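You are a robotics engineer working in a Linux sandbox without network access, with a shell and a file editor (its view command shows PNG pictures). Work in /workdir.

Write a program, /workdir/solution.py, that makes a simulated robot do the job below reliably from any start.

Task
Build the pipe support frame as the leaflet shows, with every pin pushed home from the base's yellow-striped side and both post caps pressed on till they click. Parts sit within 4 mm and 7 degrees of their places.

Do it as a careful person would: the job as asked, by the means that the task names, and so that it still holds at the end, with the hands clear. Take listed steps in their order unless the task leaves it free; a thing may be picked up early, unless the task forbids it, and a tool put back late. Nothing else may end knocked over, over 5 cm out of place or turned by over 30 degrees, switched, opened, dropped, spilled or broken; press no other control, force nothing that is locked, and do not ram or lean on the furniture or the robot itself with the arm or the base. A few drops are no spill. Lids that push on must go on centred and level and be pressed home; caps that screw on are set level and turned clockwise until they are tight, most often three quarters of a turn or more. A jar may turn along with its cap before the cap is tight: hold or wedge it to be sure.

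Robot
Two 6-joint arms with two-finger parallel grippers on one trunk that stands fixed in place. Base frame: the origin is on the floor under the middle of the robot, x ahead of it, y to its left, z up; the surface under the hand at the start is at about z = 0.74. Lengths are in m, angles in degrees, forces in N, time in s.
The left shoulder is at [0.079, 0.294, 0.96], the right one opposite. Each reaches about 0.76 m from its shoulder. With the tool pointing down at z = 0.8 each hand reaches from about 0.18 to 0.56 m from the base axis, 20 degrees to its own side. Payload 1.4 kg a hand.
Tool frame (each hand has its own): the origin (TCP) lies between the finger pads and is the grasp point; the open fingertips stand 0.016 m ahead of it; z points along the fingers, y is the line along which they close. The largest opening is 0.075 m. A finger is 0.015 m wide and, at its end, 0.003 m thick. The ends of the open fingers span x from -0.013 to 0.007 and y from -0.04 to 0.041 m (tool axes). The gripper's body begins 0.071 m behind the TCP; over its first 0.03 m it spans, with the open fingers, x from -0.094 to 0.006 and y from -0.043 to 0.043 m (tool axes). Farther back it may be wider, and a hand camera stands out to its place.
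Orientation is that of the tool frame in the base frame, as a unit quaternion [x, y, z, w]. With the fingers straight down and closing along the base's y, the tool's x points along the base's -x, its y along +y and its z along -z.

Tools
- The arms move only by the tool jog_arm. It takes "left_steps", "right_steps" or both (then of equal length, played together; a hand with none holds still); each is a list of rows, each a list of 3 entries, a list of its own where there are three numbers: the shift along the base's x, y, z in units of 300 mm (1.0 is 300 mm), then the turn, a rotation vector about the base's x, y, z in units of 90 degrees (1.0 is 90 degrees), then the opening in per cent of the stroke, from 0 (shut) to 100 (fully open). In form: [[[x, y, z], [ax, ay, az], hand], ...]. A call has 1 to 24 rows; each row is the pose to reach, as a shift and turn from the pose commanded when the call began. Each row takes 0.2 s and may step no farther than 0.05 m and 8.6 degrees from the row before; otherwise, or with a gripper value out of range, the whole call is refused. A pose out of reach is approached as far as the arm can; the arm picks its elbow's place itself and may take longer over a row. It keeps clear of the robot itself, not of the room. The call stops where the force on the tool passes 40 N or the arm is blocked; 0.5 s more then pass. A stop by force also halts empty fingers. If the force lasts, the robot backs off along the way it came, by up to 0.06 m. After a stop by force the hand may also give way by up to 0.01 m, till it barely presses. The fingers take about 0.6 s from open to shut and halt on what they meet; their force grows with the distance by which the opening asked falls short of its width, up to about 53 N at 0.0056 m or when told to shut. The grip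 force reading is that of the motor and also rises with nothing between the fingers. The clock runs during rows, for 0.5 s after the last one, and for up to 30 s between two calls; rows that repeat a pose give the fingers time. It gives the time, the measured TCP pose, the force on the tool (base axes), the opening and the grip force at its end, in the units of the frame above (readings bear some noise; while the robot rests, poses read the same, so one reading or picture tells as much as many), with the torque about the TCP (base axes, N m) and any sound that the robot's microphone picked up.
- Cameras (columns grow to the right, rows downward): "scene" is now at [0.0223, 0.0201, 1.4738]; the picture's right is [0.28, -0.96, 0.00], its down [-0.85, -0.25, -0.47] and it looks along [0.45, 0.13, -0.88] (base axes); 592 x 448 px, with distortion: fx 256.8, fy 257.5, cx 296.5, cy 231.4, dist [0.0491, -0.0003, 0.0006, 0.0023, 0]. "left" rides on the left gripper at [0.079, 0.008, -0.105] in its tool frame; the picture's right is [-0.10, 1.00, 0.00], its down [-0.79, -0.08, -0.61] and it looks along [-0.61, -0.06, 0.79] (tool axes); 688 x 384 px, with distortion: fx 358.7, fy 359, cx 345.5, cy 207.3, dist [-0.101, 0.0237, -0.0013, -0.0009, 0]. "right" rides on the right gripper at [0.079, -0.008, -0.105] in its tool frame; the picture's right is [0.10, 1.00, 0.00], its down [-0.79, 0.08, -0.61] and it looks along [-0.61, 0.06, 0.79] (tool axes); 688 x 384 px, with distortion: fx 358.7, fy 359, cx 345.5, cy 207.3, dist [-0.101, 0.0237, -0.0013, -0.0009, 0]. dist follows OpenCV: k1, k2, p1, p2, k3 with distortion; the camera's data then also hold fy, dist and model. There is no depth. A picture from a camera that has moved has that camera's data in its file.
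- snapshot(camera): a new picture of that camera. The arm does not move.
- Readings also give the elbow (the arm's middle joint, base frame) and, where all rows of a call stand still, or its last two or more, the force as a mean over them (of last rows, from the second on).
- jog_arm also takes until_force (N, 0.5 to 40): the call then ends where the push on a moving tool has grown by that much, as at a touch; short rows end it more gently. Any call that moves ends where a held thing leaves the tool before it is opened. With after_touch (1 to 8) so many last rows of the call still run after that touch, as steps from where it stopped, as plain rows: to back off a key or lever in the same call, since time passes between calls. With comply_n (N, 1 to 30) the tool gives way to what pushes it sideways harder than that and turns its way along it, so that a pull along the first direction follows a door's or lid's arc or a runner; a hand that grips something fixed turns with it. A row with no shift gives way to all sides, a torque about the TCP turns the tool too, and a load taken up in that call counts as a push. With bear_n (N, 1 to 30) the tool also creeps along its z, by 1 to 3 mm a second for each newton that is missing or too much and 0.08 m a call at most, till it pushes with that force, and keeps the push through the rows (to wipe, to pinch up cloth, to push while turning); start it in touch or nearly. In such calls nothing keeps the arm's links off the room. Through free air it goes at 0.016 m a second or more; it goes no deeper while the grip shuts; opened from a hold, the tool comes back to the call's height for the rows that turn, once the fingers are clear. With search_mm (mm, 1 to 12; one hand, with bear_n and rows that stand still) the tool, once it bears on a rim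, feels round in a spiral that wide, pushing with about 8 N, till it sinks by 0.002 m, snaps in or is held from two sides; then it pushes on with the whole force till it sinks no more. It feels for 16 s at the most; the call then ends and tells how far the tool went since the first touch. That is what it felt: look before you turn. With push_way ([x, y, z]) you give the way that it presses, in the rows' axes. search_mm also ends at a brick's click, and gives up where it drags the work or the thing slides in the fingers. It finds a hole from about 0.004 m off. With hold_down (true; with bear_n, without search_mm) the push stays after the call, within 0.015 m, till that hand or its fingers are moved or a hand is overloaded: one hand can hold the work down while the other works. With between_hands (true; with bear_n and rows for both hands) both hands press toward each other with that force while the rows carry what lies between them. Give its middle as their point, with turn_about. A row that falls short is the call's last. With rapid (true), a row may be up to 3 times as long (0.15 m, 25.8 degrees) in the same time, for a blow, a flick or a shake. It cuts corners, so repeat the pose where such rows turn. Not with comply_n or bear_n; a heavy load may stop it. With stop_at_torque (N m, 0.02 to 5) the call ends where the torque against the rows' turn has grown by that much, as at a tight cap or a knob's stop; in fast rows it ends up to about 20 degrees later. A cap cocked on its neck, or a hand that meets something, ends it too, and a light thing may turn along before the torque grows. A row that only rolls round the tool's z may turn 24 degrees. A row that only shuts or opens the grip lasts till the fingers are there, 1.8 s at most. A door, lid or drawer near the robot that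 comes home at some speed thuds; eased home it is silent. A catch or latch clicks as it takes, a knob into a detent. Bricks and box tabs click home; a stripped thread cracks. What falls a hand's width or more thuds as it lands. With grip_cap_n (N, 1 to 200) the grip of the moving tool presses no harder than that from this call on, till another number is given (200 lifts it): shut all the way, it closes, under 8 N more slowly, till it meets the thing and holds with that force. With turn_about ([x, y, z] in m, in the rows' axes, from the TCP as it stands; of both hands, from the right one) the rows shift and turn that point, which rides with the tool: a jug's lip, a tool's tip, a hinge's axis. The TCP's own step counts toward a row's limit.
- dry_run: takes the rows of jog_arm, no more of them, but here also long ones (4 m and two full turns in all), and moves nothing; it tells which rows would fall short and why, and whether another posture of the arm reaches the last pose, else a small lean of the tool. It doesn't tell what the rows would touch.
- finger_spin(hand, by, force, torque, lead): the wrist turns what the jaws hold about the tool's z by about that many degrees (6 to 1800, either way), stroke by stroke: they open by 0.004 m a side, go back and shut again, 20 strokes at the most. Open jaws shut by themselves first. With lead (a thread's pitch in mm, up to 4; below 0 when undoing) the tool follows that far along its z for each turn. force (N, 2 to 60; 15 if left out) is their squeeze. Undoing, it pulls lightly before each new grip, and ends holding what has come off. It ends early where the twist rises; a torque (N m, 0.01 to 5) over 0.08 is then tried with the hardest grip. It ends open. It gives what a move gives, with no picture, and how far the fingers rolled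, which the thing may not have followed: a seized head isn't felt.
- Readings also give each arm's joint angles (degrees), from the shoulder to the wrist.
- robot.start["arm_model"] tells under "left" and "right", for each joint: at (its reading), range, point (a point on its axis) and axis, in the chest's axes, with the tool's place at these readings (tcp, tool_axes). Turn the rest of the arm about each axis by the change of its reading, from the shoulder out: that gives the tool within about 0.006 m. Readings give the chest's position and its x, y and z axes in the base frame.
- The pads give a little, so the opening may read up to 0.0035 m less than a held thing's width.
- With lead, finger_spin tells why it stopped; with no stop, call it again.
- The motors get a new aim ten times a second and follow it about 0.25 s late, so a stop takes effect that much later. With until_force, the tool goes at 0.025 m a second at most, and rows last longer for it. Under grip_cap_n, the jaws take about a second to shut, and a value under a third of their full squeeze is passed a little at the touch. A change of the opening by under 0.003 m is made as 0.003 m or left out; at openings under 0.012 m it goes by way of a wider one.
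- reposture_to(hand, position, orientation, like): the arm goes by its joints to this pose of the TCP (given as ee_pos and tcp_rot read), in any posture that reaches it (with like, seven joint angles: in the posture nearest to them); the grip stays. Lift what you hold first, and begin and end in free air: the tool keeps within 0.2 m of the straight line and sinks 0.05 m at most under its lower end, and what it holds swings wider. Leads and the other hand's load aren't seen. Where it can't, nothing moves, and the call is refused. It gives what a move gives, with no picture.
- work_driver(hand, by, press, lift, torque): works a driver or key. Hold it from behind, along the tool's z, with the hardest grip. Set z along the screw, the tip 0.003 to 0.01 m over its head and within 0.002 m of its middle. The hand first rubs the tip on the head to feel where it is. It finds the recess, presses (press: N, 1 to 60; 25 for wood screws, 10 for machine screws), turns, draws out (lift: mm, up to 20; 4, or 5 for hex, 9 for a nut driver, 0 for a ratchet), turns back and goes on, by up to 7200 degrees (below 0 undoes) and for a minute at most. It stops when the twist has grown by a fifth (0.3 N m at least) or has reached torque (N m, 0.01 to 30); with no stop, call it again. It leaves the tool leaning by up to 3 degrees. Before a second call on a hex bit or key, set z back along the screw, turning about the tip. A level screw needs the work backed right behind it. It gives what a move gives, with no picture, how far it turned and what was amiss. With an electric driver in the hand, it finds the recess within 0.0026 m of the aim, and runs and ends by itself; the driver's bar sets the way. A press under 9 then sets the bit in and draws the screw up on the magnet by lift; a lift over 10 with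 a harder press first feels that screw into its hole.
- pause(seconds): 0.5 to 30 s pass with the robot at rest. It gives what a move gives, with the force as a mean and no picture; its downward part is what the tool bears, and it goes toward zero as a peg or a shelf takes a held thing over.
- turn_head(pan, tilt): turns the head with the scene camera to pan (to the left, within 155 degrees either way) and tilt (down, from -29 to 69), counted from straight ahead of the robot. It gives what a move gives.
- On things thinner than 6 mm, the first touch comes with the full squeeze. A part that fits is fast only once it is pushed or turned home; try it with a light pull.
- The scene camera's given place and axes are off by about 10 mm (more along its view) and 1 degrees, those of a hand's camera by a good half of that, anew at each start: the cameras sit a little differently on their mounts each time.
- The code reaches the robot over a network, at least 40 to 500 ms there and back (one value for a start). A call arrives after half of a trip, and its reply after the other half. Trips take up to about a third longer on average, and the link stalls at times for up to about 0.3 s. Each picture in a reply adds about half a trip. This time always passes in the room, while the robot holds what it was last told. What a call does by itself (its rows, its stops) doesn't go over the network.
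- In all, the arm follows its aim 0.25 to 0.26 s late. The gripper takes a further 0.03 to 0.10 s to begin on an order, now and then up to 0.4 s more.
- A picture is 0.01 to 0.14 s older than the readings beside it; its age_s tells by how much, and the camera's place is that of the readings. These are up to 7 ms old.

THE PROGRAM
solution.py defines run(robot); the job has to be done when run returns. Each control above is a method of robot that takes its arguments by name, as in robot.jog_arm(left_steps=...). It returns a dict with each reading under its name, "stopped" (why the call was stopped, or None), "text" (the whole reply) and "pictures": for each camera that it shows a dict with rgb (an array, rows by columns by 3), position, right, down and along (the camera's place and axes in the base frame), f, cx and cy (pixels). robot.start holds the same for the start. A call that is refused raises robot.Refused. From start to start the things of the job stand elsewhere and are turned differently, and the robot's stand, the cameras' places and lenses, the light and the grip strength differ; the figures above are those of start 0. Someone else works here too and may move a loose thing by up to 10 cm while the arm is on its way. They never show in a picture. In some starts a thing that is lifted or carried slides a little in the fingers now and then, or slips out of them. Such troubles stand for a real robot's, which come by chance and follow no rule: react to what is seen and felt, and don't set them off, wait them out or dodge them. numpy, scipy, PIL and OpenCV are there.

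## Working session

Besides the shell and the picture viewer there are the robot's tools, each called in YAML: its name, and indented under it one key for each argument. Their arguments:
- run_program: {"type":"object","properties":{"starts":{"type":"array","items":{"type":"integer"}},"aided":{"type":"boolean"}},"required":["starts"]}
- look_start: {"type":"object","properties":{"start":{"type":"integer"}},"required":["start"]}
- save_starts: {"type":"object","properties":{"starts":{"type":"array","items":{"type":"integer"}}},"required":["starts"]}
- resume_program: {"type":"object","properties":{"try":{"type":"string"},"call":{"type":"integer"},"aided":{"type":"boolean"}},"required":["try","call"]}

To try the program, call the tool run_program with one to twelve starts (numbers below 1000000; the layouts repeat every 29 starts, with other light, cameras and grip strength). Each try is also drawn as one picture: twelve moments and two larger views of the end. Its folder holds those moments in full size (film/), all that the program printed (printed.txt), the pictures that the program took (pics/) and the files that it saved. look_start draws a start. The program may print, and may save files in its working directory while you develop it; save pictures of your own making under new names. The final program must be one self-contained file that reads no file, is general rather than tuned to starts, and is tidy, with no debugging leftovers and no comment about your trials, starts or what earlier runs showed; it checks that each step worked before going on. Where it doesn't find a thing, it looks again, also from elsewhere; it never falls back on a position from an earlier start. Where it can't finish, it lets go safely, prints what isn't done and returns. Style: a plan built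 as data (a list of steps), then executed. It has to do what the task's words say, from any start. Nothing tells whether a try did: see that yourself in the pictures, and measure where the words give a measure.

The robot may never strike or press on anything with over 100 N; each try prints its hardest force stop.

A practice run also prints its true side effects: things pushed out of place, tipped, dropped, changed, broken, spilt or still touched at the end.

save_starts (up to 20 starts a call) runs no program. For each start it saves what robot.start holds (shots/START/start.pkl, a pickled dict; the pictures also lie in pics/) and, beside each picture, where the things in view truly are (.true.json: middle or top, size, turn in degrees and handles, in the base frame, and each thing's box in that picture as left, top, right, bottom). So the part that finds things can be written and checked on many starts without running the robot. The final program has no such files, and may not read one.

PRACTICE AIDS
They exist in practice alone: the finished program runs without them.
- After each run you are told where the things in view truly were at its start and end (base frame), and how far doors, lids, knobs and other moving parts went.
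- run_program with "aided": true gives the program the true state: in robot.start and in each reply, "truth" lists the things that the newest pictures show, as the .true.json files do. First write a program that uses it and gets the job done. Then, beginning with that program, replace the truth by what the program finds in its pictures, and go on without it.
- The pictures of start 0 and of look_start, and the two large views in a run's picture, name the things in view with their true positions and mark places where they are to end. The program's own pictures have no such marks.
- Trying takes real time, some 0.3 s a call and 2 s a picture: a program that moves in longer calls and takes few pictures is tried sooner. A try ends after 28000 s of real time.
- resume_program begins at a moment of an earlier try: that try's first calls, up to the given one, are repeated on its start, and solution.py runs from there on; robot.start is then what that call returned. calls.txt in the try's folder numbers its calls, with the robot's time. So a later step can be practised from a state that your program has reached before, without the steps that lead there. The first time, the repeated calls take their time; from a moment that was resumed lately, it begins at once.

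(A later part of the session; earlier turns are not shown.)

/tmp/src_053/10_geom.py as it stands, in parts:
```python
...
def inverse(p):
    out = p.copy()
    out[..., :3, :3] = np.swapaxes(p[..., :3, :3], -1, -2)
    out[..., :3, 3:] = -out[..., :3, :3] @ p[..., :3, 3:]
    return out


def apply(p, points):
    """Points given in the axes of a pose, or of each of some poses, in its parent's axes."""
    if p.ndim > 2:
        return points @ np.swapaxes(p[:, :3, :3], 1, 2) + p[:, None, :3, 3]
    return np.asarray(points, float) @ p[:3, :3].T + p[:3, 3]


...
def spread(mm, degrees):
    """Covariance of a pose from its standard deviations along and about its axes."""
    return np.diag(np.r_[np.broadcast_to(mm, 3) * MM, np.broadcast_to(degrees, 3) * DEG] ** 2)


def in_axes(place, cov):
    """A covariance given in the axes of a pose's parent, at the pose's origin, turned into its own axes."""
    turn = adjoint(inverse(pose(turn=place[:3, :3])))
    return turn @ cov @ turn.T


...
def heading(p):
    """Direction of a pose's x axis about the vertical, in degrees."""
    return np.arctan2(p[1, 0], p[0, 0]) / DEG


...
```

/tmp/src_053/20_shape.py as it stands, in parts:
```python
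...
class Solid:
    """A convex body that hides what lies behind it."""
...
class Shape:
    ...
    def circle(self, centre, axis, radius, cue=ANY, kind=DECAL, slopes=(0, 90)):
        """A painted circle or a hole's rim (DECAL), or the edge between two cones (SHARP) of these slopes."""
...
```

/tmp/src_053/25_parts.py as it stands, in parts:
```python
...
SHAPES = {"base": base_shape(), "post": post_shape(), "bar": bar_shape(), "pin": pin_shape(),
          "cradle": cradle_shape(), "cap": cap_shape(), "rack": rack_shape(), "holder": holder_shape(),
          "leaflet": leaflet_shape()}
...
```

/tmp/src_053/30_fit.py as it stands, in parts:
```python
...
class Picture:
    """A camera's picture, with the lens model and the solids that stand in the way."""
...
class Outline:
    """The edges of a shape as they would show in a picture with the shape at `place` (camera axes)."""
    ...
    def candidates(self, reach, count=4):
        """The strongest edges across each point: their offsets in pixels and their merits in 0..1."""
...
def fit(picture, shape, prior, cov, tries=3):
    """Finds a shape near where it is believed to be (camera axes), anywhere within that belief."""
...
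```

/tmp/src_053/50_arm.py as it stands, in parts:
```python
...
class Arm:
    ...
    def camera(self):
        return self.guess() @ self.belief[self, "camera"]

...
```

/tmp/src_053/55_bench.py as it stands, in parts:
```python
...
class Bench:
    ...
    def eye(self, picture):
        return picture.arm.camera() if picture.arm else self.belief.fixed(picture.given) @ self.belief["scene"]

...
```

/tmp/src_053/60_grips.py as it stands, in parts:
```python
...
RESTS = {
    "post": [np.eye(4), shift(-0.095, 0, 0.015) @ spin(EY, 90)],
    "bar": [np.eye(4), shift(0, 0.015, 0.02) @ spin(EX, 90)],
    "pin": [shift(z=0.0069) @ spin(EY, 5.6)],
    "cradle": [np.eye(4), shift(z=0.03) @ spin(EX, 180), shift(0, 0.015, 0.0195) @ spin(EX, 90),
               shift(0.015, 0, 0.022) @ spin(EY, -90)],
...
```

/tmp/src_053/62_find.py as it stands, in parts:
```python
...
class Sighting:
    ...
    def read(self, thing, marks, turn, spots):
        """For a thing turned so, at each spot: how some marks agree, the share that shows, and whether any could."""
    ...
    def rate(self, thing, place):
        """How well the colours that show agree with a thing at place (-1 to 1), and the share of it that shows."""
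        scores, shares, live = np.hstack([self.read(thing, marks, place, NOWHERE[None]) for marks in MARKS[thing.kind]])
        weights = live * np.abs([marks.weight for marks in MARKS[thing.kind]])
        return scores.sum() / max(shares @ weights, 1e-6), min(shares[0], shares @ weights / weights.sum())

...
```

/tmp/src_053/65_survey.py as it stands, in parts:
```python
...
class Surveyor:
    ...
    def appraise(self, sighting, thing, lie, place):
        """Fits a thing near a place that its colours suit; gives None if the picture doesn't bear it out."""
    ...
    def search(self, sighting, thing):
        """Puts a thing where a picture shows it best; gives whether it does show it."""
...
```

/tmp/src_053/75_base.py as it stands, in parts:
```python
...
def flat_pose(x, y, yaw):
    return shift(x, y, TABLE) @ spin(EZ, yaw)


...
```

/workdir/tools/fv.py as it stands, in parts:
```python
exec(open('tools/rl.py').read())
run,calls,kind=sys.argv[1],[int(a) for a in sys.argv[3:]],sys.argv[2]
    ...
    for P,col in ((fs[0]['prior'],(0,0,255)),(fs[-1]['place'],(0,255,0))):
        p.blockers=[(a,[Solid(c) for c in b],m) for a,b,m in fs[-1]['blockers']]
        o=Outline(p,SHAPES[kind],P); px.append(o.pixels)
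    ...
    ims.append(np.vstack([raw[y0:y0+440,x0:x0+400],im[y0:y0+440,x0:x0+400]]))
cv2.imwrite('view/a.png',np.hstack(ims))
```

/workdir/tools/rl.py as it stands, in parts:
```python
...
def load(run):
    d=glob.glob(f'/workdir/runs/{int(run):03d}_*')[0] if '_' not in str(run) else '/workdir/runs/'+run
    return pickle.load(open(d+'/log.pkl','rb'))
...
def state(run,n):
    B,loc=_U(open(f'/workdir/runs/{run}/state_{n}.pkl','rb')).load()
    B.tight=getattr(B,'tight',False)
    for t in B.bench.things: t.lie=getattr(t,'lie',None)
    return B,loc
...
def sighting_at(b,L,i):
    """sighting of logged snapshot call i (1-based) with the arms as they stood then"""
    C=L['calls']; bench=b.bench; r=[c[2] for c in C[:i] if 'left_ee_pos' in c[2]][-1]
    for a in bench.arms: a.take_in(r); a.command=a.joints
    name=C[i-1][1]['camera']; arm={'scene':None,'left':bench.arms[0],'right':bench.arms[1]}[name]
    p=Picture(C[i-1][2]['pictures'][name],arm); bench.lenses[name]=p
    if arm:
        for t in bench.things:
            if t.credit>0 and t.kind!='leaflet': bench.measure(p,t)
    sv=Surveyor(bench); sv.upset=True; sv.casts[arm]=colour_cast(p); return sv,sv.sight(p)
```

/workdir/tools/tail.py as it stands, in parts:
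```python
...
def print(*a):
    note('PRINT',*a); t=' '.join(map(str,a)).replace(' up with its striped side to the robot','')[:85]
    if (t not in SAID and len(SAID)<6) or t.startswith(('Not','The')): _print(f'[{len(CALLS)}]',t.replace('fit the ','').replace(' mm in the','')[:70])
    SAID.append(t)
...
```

```bash
cd /workdir; grep -E "^\[(57[3-9]|91[0-9]|92[0-9]|93[0-9])\].*(search|review|peer|take|MOVED)" runs/054_start438/notes.txt | cut -c1-600; cat > tools/fo.py <<'E'
exec(open('tools/rl.py').read())
run,calls,kind=sys.argv[1],[int(a) for a in sys.argv[3:]],sys.argv[2]
L=load(run); ims=[]
for i in calls:
    n,k,r=L['calls'][i-1]; p=Picture(r['pictures'][k['camera']])
    fs=[f for f in L['fits'] if f['call']==i-1 and f['kind']==kind]
    im=p.rgb[...,::-1].copy()
    for f in fs[-1:]:
        p.blockers=[(a,[Solid(c) for c in b],m) for a,b,m in f['blockers']]
        for q in Outline(p,SHAPES[kind],f['place']).pixels: cv2.circle(im,tuple(np.rint(q).astype(int).tolist()),1,(0,255,0),-1)
    cv2.putText(im,str(i),(5,20),0,.6,(0,255,255),2); ims.append(cv2.resize(im,(688,384)))
if len(ims)%2: ims.append(0*ims[0])
cv2.imwrite('view/a.png',np.vstack([np.hstack(ims[i:i+2]) for i in range(0,len(ims),2)]))
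E
tools/py tools/fo.py 054_start438 bar 579 584 613 621 634 642
```

```text
[573]   search 573 bar new none [0.836, 0.284, 0.74] y92 t0 n415 sup 0.28 sur 9 col 0.41 sh 1.00 no | [0.832, 0.292, 0.74] y88 t0 n452 sup 0.28 sur 19 col 0.48 sh 1.00 no
[573] peer_at bar [0.204, -0.32, 0.741]
[576]   search 576 bar old none [0.2, -0.4, 0.752] y84 t6 n160 sup 0.83 sur 9 col 1.00 sh 0.50 no | [0.2, -0.416, 0.752] y84 t6 n168 sup 0.81 sur 6 col 1.00 sh 0.50 no
[576]   review bar [0.205, -0.32, 0.741] -1 -> -2 [0.15 0.78]
[576]   search 576 bar new none [0.441, -0.438, 0.772] y90 t90 n153 sup 0.36 sur 17 col 0.50 sh 0.21 no | [0.456, -0.376, 0.752] y-66 t6 n260 sup 0.21 sur 4 col 0.44 sh 0.25 no
[576] peer_at bar [0.205, -0.32, 0.741]
[579]   search 579 bar old FOUND c1 [0.208, -0.408, 0.752] y-90 t6 n229 sup 0.79 sur 2 col 1.00 sh 0.78 no | [0.177, -0.414, 0.76] y96 t90 n173 sup 0.75 sur 39 col 0.83 sh 0.83 ok
[579] take right bar cost 9.5 hold 209 [35. 11. 15.] lean 90 twin 3 cant 0 way 0
[926]   MOVED bar [ 4.8 -3.2 -1.3  0.   0.2 -0.3]
[933] take left bar cost 8.5 hold 197 [ 0. 11. 15.] lean 90 twin 0 cant 0 way 0
```

View /workdir/view/a.png

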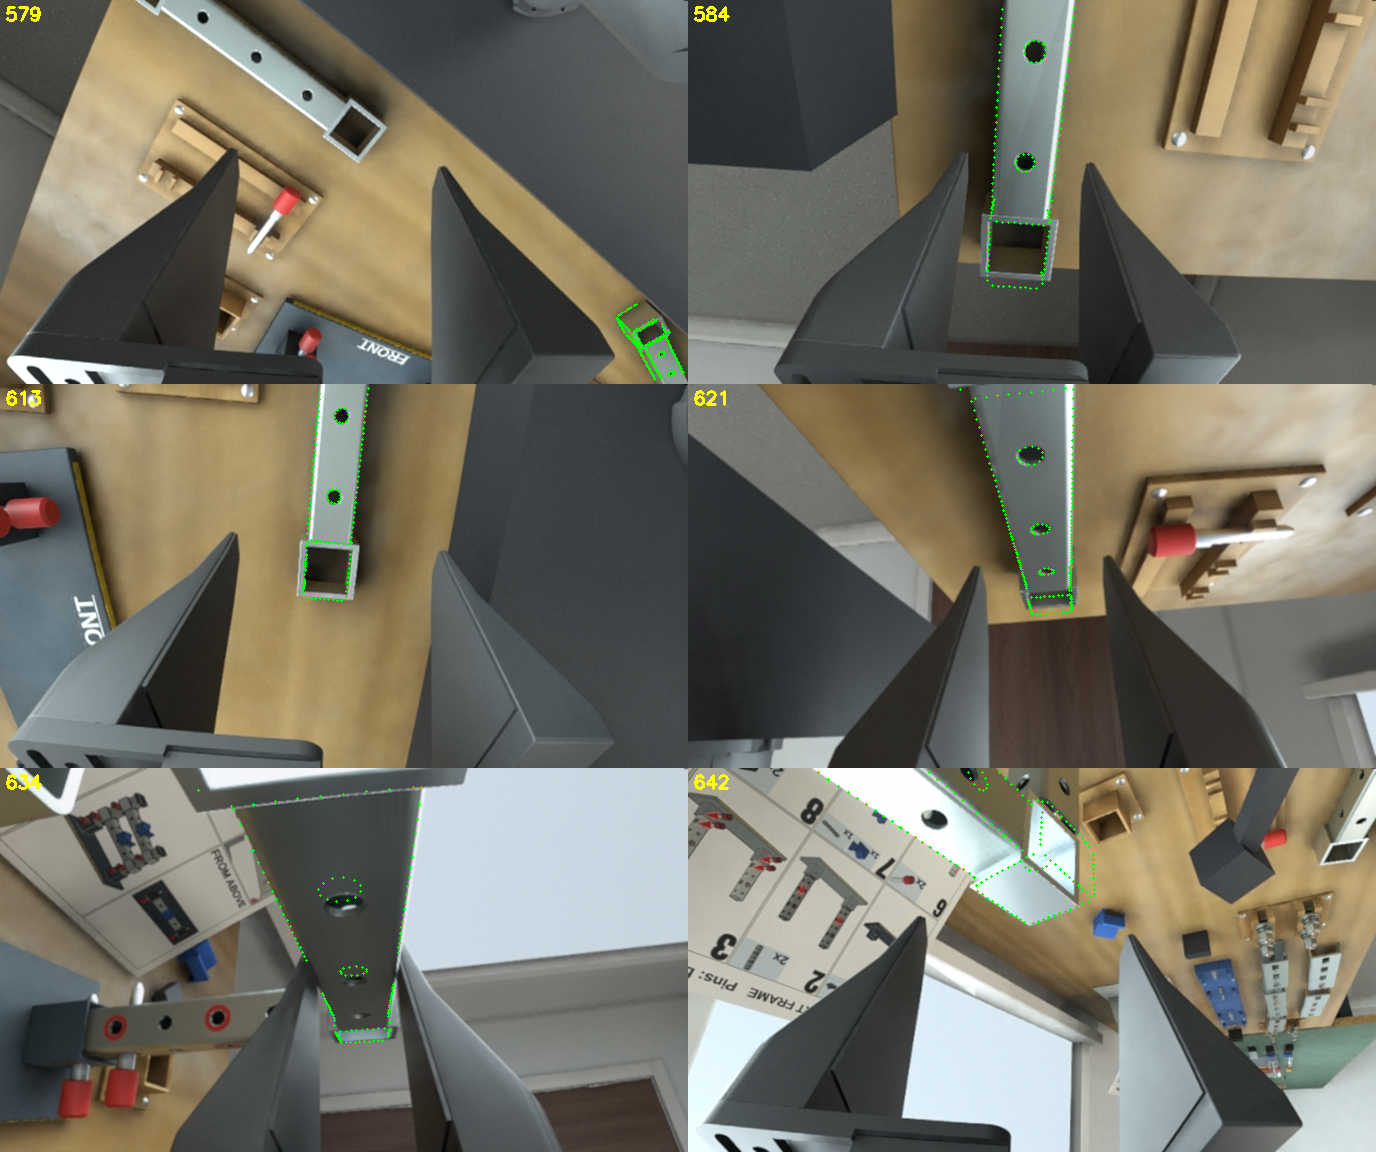

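```bash
cd /workdir; cat src/62_find.py | sed -n 95,225p; cat > /tmp/s.py <<'E'
exec(open('tools/rl.py').read())
L=load('054_start438')
for call in (576,579):
    B,loc=state('054_start438',568); bench=B.bench
    sv,s=sighting_at(B,L,call); bar=loc['part']
    print(call,bench.table_edges.round(2).tolist())
    for lie,places in sv.candidates(s,bar):
        print('lie',lie.support,lie.tip)
        for p in places:
            f=sv.appraise(s,bar,lie,p)
            print('  ',p[:3,3].round(3).tolist(),round(heading(p)),np.round(s.rate(bar,p),2).tolist(),f and (round(f.worth,2),round(f.found.support,2),f.found.points,round(f.found.surprise),f.sure,(s.camera@f.found.place)[:3,3].round(3).tolist()))
E
tools/py /tmp/s.py
```

```text
             halo(WOOD, 0.5, square(0, POST_HALF, 0, POST_LENGTH), 6)],
    "leaflet": [Marks(GREY, 1, lattice([0], (-195, 0, 195), (12, 70))),
                Marks(GREY, 1.5, lattice([0], np.arange(-200, 201, 50), (8, 40, 140, 270))),
                Marks(WOOD, 1, lattice([-12], np.arange(-200, 201, 40), [-5])),
                Marks(WOOD, 1, lattice([0], (-225, 225), (10, 35, 60)))],
    "base": [Marks(GREY, 1, lattice((-125, 0, 125), (-42, 42), [PLATE])),
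             Marks(GREY, 1, lattice(np.linspace(-133, 133, 7), (-48, 0, 48), [PLATE])),
             halo(GREY, -2, ((-140, 140), (-55, 55), (0, PLATE)), 7, 4),
             Marks(DARK, 0.5, lattice((-POST_X, POST_X), (-8, 8), (30, 50))), *LETTERING],
    "bar": [Marks(GREY, 1, lattice((-70, -25, 25, 70), [0], [BAR_HEIGHT])),
            Marks(GREY, 1, lattice((-65, -35, -15, 15, 35, 65), (-9, 9), [BAR_HEIGHT])),
            Marks(GREY, 1, lattice((-118, -100, -82, 82, 100, 118), (-18, 18), [BAR_HEIGHT])
                  + lattice((-118, 118), [0], [BAR_HEIGHT])),
            halo(GREY, -2, ((-120, 120), (-17, 17), (0, BAR_HEIGHT)), 7, 4),
            Marks(DARK, 0.5, lattice((-POST_X, POST_X), (-5, 5), [22]))],
    "rack": [Marks(RED, 3, lattice((-35, -25), (-52, 0, 52), [23])),
             Marks(RED, -1, lattice([-30], (-78, -26, 26, 78), [23])),
             Marks(GREY, 2, lattice((-10, 5, 30), (-52, 0, 52), [23])),
             Marks(WOOD, 1, lattice((0, 30), (-26, 26), [5]))],
    "holder": [Marks(AMBER, 2, lattice((-9, 9), (-9, 9), (15, 33))),
               Marks(DARK, 2, lattice((-9, 9), (-9, 9), (15, 33))),
               halo(DARK, -2, square(0, 21, 5, 36), 6), Marks(BRIGHT_LINE, 1, lattice((-28, 28), (-28, 28), [5.5]))],
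    "cradle": [Marks(BLUE, 2, lattice((-15, 15), (-13, 13), (14, 22))),
               halo(BLUE, -1, ((-22, 22), (-19.5, 19.5), (0, 30)), 4)],
    "cap": [Marks(GREY, 2, lattice((-13, 13), (-13, 13), (12, 20))),
            halo(GREY, -2, square(0, 18, CAP_PLUG - 3, CAP_HEIGHT), 5),
            Marks(DARK, 1, lattice((-13, 13), (-13, 13), (10, 16)))],
    "pin": [Marks(RED, 2, lattice((-37, -23), (-3, 3), [0])),
            halo(RED, -1, ((-PIN_TIP, PIN_HEAD), (-8, 8), (-8, 8)), 6),
            Marks(GREY, 2, lattice(np.arange(-12, 37, 6), [0], [0])),
            Marks(BRIGHT_LINE, 1, lattice(np.arange(-12, 37, 6), [0], [0]))],
}


class Sighting:
    """A picture as colours, with what is known to stand at each pixel and how far off."""

    def __init__(self, bench, picture, cast):
        self.bench, self.picture = bench, picture
        width, height = picture.size
        self.rays = picture.rays(np.mgrid[:height, :width][::-1].reshape(2, -1).T).reshape(height, width, 3)
        self.camera = self.depths = self.owners = None
        self.redraw()
        blur = max(0.7, 1.5 * MM * picture.focal[0] / (self.camera[2, 3] - TABLE + 0.05))
        self.maps, self.glare = colour_maps(picture, cast, blur), (1 + ramp(picture.smooth[..., 1], 232, 250)) / 2

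    def redraw(self):
        bench, arm = self.bench, self.picture.arm
        self.camera = bench.eye(self.picture).mean
        self.depths, self.owners = np.full(self.rays.shape[:2], np.inf), np.full(self.rays.shape[:2], -1)
        screens = bench.screens(arm) + ([(arm.tool, hand_solids(round(arm.width)), MM)] if arm else [])
        for owner, (place, solids, margin) in enumerate(screens):
            local = inverse(place) @ self.camera
            for solid in solids if solids is not SHAPES["rack"].solids else ():
                corners = apply(inverse(local), solid.corners)
                pixels = self.picture.project(corners)
                low, high = np.maximum([pixels.min(axis=0) - 12, pixels.max(axis=0) + 12], 0).astype(int)
                window = np.s_[low[1]:high[1], low[0]:high[0]] if corners[:, 2].min() > 0.02 else np.s_[:, :]
                rays = self.rays[window]
                if rays.size and corners[:, 2].max() > 0:
                    depths = 2 * solid.entry(local[:3, 3], apply(local, 2 * rays.reshape(-1, 3)), margin + 2 * MM)
                    depths = depths.reshape(rays.shape[:2])
                    self.owners[window][depths < self.depths[window]] = owner
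                    self.depths[window] = np.minimum(self.depths[window], depths)

    def read(self, thing, marks, turn, spots):
        """For a thing turned so, at each spot: how some marks agree, the share that shows, and whether any could."""
        eye = (self.camera[:3, 3] - spots - turn[:3, 3]) @ turn[:3, :3]
        facing = np.all([unit(eye) @ normal.T >= marks.slant * normal.any(axis=1) for normal in marks.normals], axis=0)
        points = apply(inverse(self.camera) @ turn, marks.points) + (spots @ self.camera[:3, :3])[:, None]
        pixels = np.rint(self.picture.project(points)).astype(int)
        inside = np.clip(pixels, 0, self.picture.size - 1)
        at = inside[..., 1], inside[..., 0]
        free = self.depths[at] > (points[..., 2] if marks.colour in WEARERS else 9)
        wearers = [i for i, other in enumerate(self.bench.things) if other.kind in WEARERS.get(marks.colour, ())]
        free &= ~np.isin(self.owners[at], wearers)
        if thing in self.bench.things:
            free |= self.owners[at] == self.bench.things.index(thing)
        shows = facing & free & (inside == pixels).all(axis=2) & (points[..., 2] > 0.02)
        agreement = self.maps[marks.colour][at] * np.sign(marks.weight)
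        if marks.colour in (WOOD, GREY):
            agreement += self.glare[at] * np.maximum(0.4 - agreement, 0)
        shares = shows / np.maximum(facing.sum(axis=1, keepdims=True), 1)
        return (agreement * shares).sum(axis=1) * abs(marks.weight), shares.sum(axis=1), facing.any(axis=1)

    def rate(self, thing, place):
        """How well the colours that show agree with a thing at place (-1 to 1), and the share of it that shows."""
        scores, shares, live = np.hstack([self.read(thing, marks, place, NOWHERE[None]) for marks in MARKS[thing.kind]])
        weights = live * np.abs([marks.weight for marks in MARKS[thing.kind]])
        return scores.sum() / max(shares @ weights, 1e-6), min(shares[0], shares @ weights / weights.sum())

    def lead(self, thing, place):
        """By how much (-2 to 2) the colours favour a thing at place over the same thing reversed."""
        if thing.kind == "base":
            return sum(self.read(thing, marks, place, NOWHERE[None])[0][0] for marks in LETTERING) / 0.7
        local = inverse(self.camera) @ place
        local = settle(self.picture, DRILLING, local, local, spread(20, (10, 10, 2))).place
        return self.footing(local) - self.footing(local @ REVERSALS["post"])

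    def footing(self, local):
        """How plainly (-1 to 1) a post's metal goes on past its first hole as it does at the foot: 24 mm, not 20."""
        face = min((local @ turn for turn in turns_about(EZ, 4)), key=lambda face: face[:3, 0] @ face[:3, 3])
        heights = POST_HOLES[0] - np.array((16, 22, 27))
        points = apply(face, np.array(lattice([POST_HALF], (-8, -4, 0, 4, 8), heights)) * MM)
        shows = self.picture.shows(points).reshape(-1, 3).all(axis=1)
        pixels = self.picture.project(points).reshape(-1, 3, 2)
        metal, between, beyond = np.swapaxes(np.log(self.picture.sample(pixels) + 8), 0, 1)
        plain = np.minimum(np.linalg.norm(pixels[:, 0] - pixels[:, 2], axis=1) / 8, 1) ** 2
        step = beyond - metal
        likeness = ((beyond + metal - 2 * between) * step).sum(axis=1) / ((step ** 2).sum(axis=1) + 0.1)
        return np.mean(shows * plain * np.clip(likeness, -1, 1))

    def likely_places(self, thing, lie, spots):
        """Unlike places whose colours suit a thing, the best first, among a lie's turns at some spots."""
        found, every = [], MARKS[thing.kind]
        seen = self.picture.project(apply(inverse(self.camera), spots))
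        spots = spots[((seen > -30) & (seen < self.picture.size + 30)).all(axis=1)]
        for turn in lie.turns():
            keys = [self.read(thing, every[key], turn, spots)[0] / every[key].weight for key in lie.keys]
            live = spots[np.max(keys, axis=0) > 0.2]
            scores = sum(self.read(thing, marks, turn, live)[0] for marks in every)
            found += [(scores[i], turn, live[i]) for i in np.argsort(-scores)[:40]]
        places, total = [], sum(abs(marks.weight) for marks in every)
        for score, turn, spot in sorted(found, key=lambda entry: -entry[0])[:1500]:
            place = pose(spot) @ turn
            unlike = (np.abs(apply(place - other, thing.shape.skin)).max() > 0.012 for other in places)
            if score > 0.15 * total and all(unlike):
                places.append(place)
                yield place
576 [[-0.0, -1.0, -0.55], [1.0, -0.0, -0.83], [-1.0, 0.0, 0.2], [-0.0, 1.0, -0.8], [0.0, 1.0, -0.41]]
lie 0.62 0.05
   [0.208, -0.392, 0.74] 88 [0.84, 0.61] (np.float64(1.26), np.float64(0.77), 161, 40, np.False_, [0.209, -0.411, 0.741])
   [0.212, -0.392, 0.74] 92 [0.82, 0.61] (np.float64(1.25), np.float64(0.76), 161, 40, np.False_, [0.209, -0.411, 0.74])
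   [0.212, -0.404, 0.74] 92 [0.86, 0.58] (np.float64(1.39), np.float64(0.77), 161, 7, np.False_, [0.209, -0.411, 0.741])
   [0.208, -0.408, 0.74] 88 [0.93, 0.5] (np.float64(1.41), np.float64(0.77), 161, 2, np.False_, [0.209, -0.411, 0.741])
   [0.204, -0.392, 0.74] 84 [0.77, 0.61] (np.float64(1.24), np.float64(0.77), 161, 44, np.False_, [0.209, -0.411, 0.741])
   [0.2, -0.408, 0.74] 84 [0.84, 0.5] (np.float64(1.39), np.float64(0.8), 168, 13, np.False_, [0.209, -0.411, 0.74])
lie 0.66 0.05
   [0.181, -0.397, 0.76] 80 [0.94, 0.58] (np.float64(1.2), np.float64(0.82), 140, 56, np.False_, [0.194, -0.411, 0.752])
   [0.173, -0.392, 0.76] 76 [0.88, 0.58] None
   [0.189, -0.39, 0.76] 84 [0.86, 0.59] None
   [0.177, -0.394, 0.76] 84 [0.88, 0.58] None
   [0.173, -0.404, 0.76] 76 [0.95, 0.5] None
   [0.185, -0.41, 0.76] 84 [0.98, 0.5] (np.float64(1.35), np.float64(0.82), 140, 19, np.False_, [0.194, -0.411, 0.753])
lie 0.66 8
   [0.208, -0.416, 0.752] 90 [0.98, 0.5] None
   [0.208, -0.4, 0.752] 90 [0.85, 0.58] None
   [0.2, -0.4, 0.752] 84 [0.8, 0.58] None
   [0.2, -0.416, 0.752] 84 [0.87, 0.5] None
   [0.216, -0.4, 0.752] 96 [0.72, 0.59] None
   [0.216, -0.416, 0.752] 96 [0.78, 0.5] None
   [0.192, -0.408, 0.752] 78 [0.74, 0.5] None
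   [0.216, -0.416, 0.752] 102 [0.72, 0.5] None
   [0.224, -0.416, 0.752] 108 [0.67, 0.5] None
   [0.208, -0.4, 0.752] 102 [0.61, 0.58] None
lie 0.66 8
   [0.178, -0.395, 0.772] 78 [0.93, 0.58] None
   [0.185, -0.412, 0.772] 84 [0.99, 0.5] None
   [0.185, -0.409, 0.772] 102 [0.91, 0.53] None
   [0.177, -0.396, 0.772] 84 [0.84, 0.58] None
   [0.178, -0.411, 0.772] 78 [0.93, 0.5] None
   [0.185, -0.407, 0.772] 96 [0.81, 0.58] None
   [0.185, -0.398, 0.772] 90 [0.8, 0.58] None
   [0.169, -0.412, 0.772] 84 [0.87, 0.5] None
   [0.17, -0.401, 0.772] 72 [0.85, 0.5] None
   [0.185, -0.433, 0.772] 102 [0.97, 0.45] None
579 [[-0.0, -1.0, -0.55], [1.0, -0.0, -0.83], [-1.0, 0.0, 0.2], [-0.0, 1.0, -0.8], [0.0, 1.0, -0.41]]
lie 0.62 0.05
   [0.208, -0.42, 0.74] 88 [0.85, 0.63] (np.float64(1.49), np.float64(0.8), 225, 11, True, [0.207, -0.411, 0.744])
   [0.456, -0.504, 0.74] 148 [0.78, 0.68] None
   [0.44, -0.508, 0.74] 152 [0.75, 0.71] None
   [0.448, -0.484, 0.74] 164 [0.59, 0.88] None
   [0.444, -0.508, 0.74] 144 [0.77, 0.67] None
   [0.444, -0.5, 0.74] 148 [0.72, 0.72] None
lie 0.66 0.05
   [0.181, -0.419, 0.76] 100 [0.94, 0.69] (np.float64(1.02), np.float64(0.75), 223, 36, True, [0.192, -0.411, 0.758])
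   [0.173, -0.414, 0.76] 96 [0.99, 0.65] None
   [0.185, -0.443, 0.76] 100 [0.95, 0.65] None
   [0.169, -0.409, 0.76] 92 [0.93, 0.64] None
   [0.185, -0.41, 0.76] 96 [0.77, 0.73] (np.float64(1.4), np.float64(0.77), 173, 12, True, [0.193, -0.411, 0.756])
   [0.424, -0.517, 0.76] 0 [0.63, 0.89] None
lie 0.66 8
   [0.208, -0.408, 0.752] -90 [0.87, 0.69] (np.float64(1.47), np.float64(0.8), 263, 2, True, [0.206, -0.411, 0.744])
   [0.408, -0.488, 0.752] -36 [0.76, 0.71] None
   [0.432, -0.504, 0.752] -30 [0.76, 0.71] None
   [0.424, -0.504, 0.752] -36 [0.73, 0.69] None
   [0.448, -0.504, 0.752] -30 [0.74, 0.68] None
   [0.424, -0.496, 0.752] 144 [0.8, 0.62] None
   [0.44, -0.48, 0.752] -18 [0.55, 0.92] None
   [0.416, -0.504, 0.752] -30 [0.68, 0.73] None
   [0.408, -0.464, 0.752] -24 [0.56, 0.88] None
   [0.432, -0.512, 0.752] -24 [0.69, 0.72] None
lie 0.66 8
   [0.231, -0.409, 0.772] -84 [0.93, 0.74] None
   [0.239, -0.41, 0.772] -90 [0.82, 0.74] None
   [0.457, -0.484, 0.772] -30 [0.77, 0.73] None
   [0.231, -0.412, 0.772] -96 [0.84, 0.65] None
   [0.441, -0.476, 0.772] -30 [0.71, 0.77] None
   [0.239, -0.425, 0.772] -84 [0.74, 0.73] None
   [0.456, -0.483, 0.772] -24 [0.72, 0.74] None
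   [0.231, -0.383, 0.772] -78 [0.57, 0.94] None
   [0.385, -0.567, 0.772] -168 [0.69, 0.77] None
   [0.453, -0.45, 0.772] -12 [0.72, 0.74] None
```

```bash
cd /workdir; tools/n 054_start433 760 800 | cut -c1-140; echo; tools/n 054_start434 515 580 | cut -c1-140; echo; tools/n 054_start434 985 1020 | cut -c1-140; cat > /tmp/e.py <<'E'
exec(open('tools/rl.py').read())
def test(run,calls):
    L=load(run)
    for i in calls:
        n,k,r=L['calls'][i-1]; p=Picture(r['pictures'][k['camera']])
        fs=[f for f in L['fits'] if f['call']==i-1 and f['kind']=='bar' and not f['held']]
        if not fs: continue
        f=fs[-1]; p.blockers=[(a,[Solid(c) for c in b],m) for a,b,m in f['blockers']]; eye=L['eyes'][i-1]
        place=eye@f['place']; mid=apply(place,np.array([0,0,.015]))
        if mid[2]>.78: continue
        out=[]
        for rest in RESTS['bar']:
            P=flat_pose(*mid[:2],heading(place))@rest
            g=fit(p,SHAPES['bar'],inverse(eye)@P,in_axes(P,spread((4,4,2),(.5,.5,1))))
            out.append((round(g.worth,2),g.points,round((g.worth-.5)*g.points)))
        print(run,i,'believed','up' if abs(place[2,2])>.7 else 'side',[tuple(map(float,o)) for o in out])
import re
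for run in ['054_start438']+[d[5:] for d in sorted(glob.glob('runs/04[345]_*'))]:
    try: N=open(f'runs/{run}/notes.txt').read().split('\n')
    except: continue
    calls=[];on=0
    for l in N:
        if re.search(r'take \w+ bar .*lean (8|9|10)\d',l): on=2
        m=re.search(r'fit (\d+) (left|right) bar  n',l)
        if m and on and int(m[1]) not in calls: calls.append(int(m[1])); on-=1
    if calls: test(run,calls[:10])
E
tools/py /tmp/e.py
```

```text
[765]   probe -> short 0.5 side [-0.4 -0.6 -0. ]
[768] travel left [0.405, 0.108, 0.985]
[770]   inspect -> upper crossbar [-0.5  0.7  1.8]
[770] mount ======== cradle on the upper crossbar
[770] take left cradle cost 3.0 hold 56 [ 0.  0. 27.] lean 30 twin 1 cant 2 way 0
[770] travel left [0.602, 0.25, 0.814]
[785]   pinch left 45.1
[788] set_down cradle [0.63, 0.22, 0.74]
[788] travel left [0.629, 0.217, 0.789]
[788] PRINT fit the cradle on the upper crossbar: the left hand can't reach
[788] set_down cradle [0.63, 0.22, 0.74]
[788] travel left [0.627, 0.221, 0.789]
[797]   probe -> short -0.5 side [-0.4 -3.1  0. ]

[515] travel right [0.25, 0.103, 0.814]
[532]   pinch right 30.0
[535] travel right [0.439, 0.013, 0.977]
[542]   MOVED bar [-2.9  0.  -7.6 -0.2  6.6  0.1]
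[542]   doubts_at_mouth -> [0.45 0.64]
[542] PRINT fit the lower crossbar: the right hand can't reach
[542] set_down bar [0.25, -0.04, 0.74]
[542] travel right [0.25, -0.099, 0.784]
[555]   probe -> short -1.8 side [ 0.9 -1.   0. ]
[559] travel right [0.16, -0.5, 1.0]
[565] mount ======== lower crossbar
[565] take right bar cost 2.2 hold 38 [-40.   0.  18.] lean 16 twin 0 cant 0 way 0
[565] travel right [0.25, -0.065, 0.812]
[571] PRINT fit the lower crossbar: a bar isn't where it was
[572] travel right [0.16, -0.5, 1.0]
[579]   review bar [0.25, -0.039, 0.74] -1 -> -2 [-0.54  1.  ]
[579]   search 579 bar new FOUND c0 [0.204, -0.012, 0.74] y88 t0 n315 sup 0.85 sur 6 col 1.00 sh 0.57 ok | [0.212, -0.012, 0.74] y92 t0 n332
[579] peer_at bar [0.206, -0.012, 0.74]
[579] travel right [0.209, -0.018, 0.894]

[986]   probe -> short -0.1 side [-0.9 -0.2 -0. ]
[989] travel left [0.379, -0.028, 0.993]
[991]   inspect -> cradle on the upper crossbar [-0.5  0.8  0.6]
[991] mount ======== cap on the left post
[991] take left cap cost 1.4 hold 19 [ 0.  0. 18.] lean 20 twin 0 cant 0 way 0
[991] travel left [0.352, 0.443, 0.81]
[1003]   pinch left 34.7
[1007]   pinch left 35.0
[1010] travel left [0.429, 0.052, 0.977]
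[1014]   MOVED cap [-14.3   0.3   4.3   0.4 -11.9  -0.3]
[1014] PRINT fit the cap on the left post: the left hand can't reach
[1014] set_down cap [0.39, 0.16, 0.743]
[1014] travel left [0.391, 0.149, 0.781]
[1018]   MOVED cap [ 13.8  -0.  -11.2  -0.1   3.8   0.7]
054_start438 584 believed side [(0.84, 162.0, 55.0), (0.7, 138.0, 28.0)]
054_start438 587 believed side [(0.85, 164.0, 57.0), (0.78, 124.0, 35.0)]
054_start438 621 believed side [(0.8, 206.0, 62.0), (0.54, 186.0, 8.0)]
054_start438 624 believed side [(0.74, 216.0, 52.0), (0.58, 187.0, 14.0)]
054_start438 938 believed side [(0.8, 198.0, 59.0), (0.62, 171.0, 20.0)]
054_start438 941 believed side [(0.76, 200.0, 52.0), (0.53, 171.0, 5.0)]
054_start438 1255 believed side [(0.77, 198.0, 53.0), (0.63, 171.0, 21.0)]
054_start438 1258 believed side [(0.76, 202.0, 52.0), (0.52, 172.0, 4.0)]
054_start438 1563 believed side [(0.75, 198.0, 50.0), (0.6, 171.0, 17.0)]
054_start438 1566 believed side [(0.76, 200.0, 52.0), (0.54, 170.0, 7.0)]
044_start373 5 believed side [(0.54, 177.0, 7.0), (0.88, 143.0, 54.0)]
044_start373 8 believed side [(0.54, 177.0, 6.0), (0.84, 142.0, 48.0)]
044_start373 39 believed side [(0.38, 233.0, -28.0), (0.75, 212.0, 53.0)]
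044_start373 42 believed side [(0.37, 239.0, -32.0), (0.78, 194.0, 55.0)]
045_start379 1083 believed side [(0.61, 202.0, 22.0), (0.88, 193.0, 73.0)]
045_start379 1086 believed side [(0.61, 206.0, 24.0), (0.86, 197.0, 71.0)]
```

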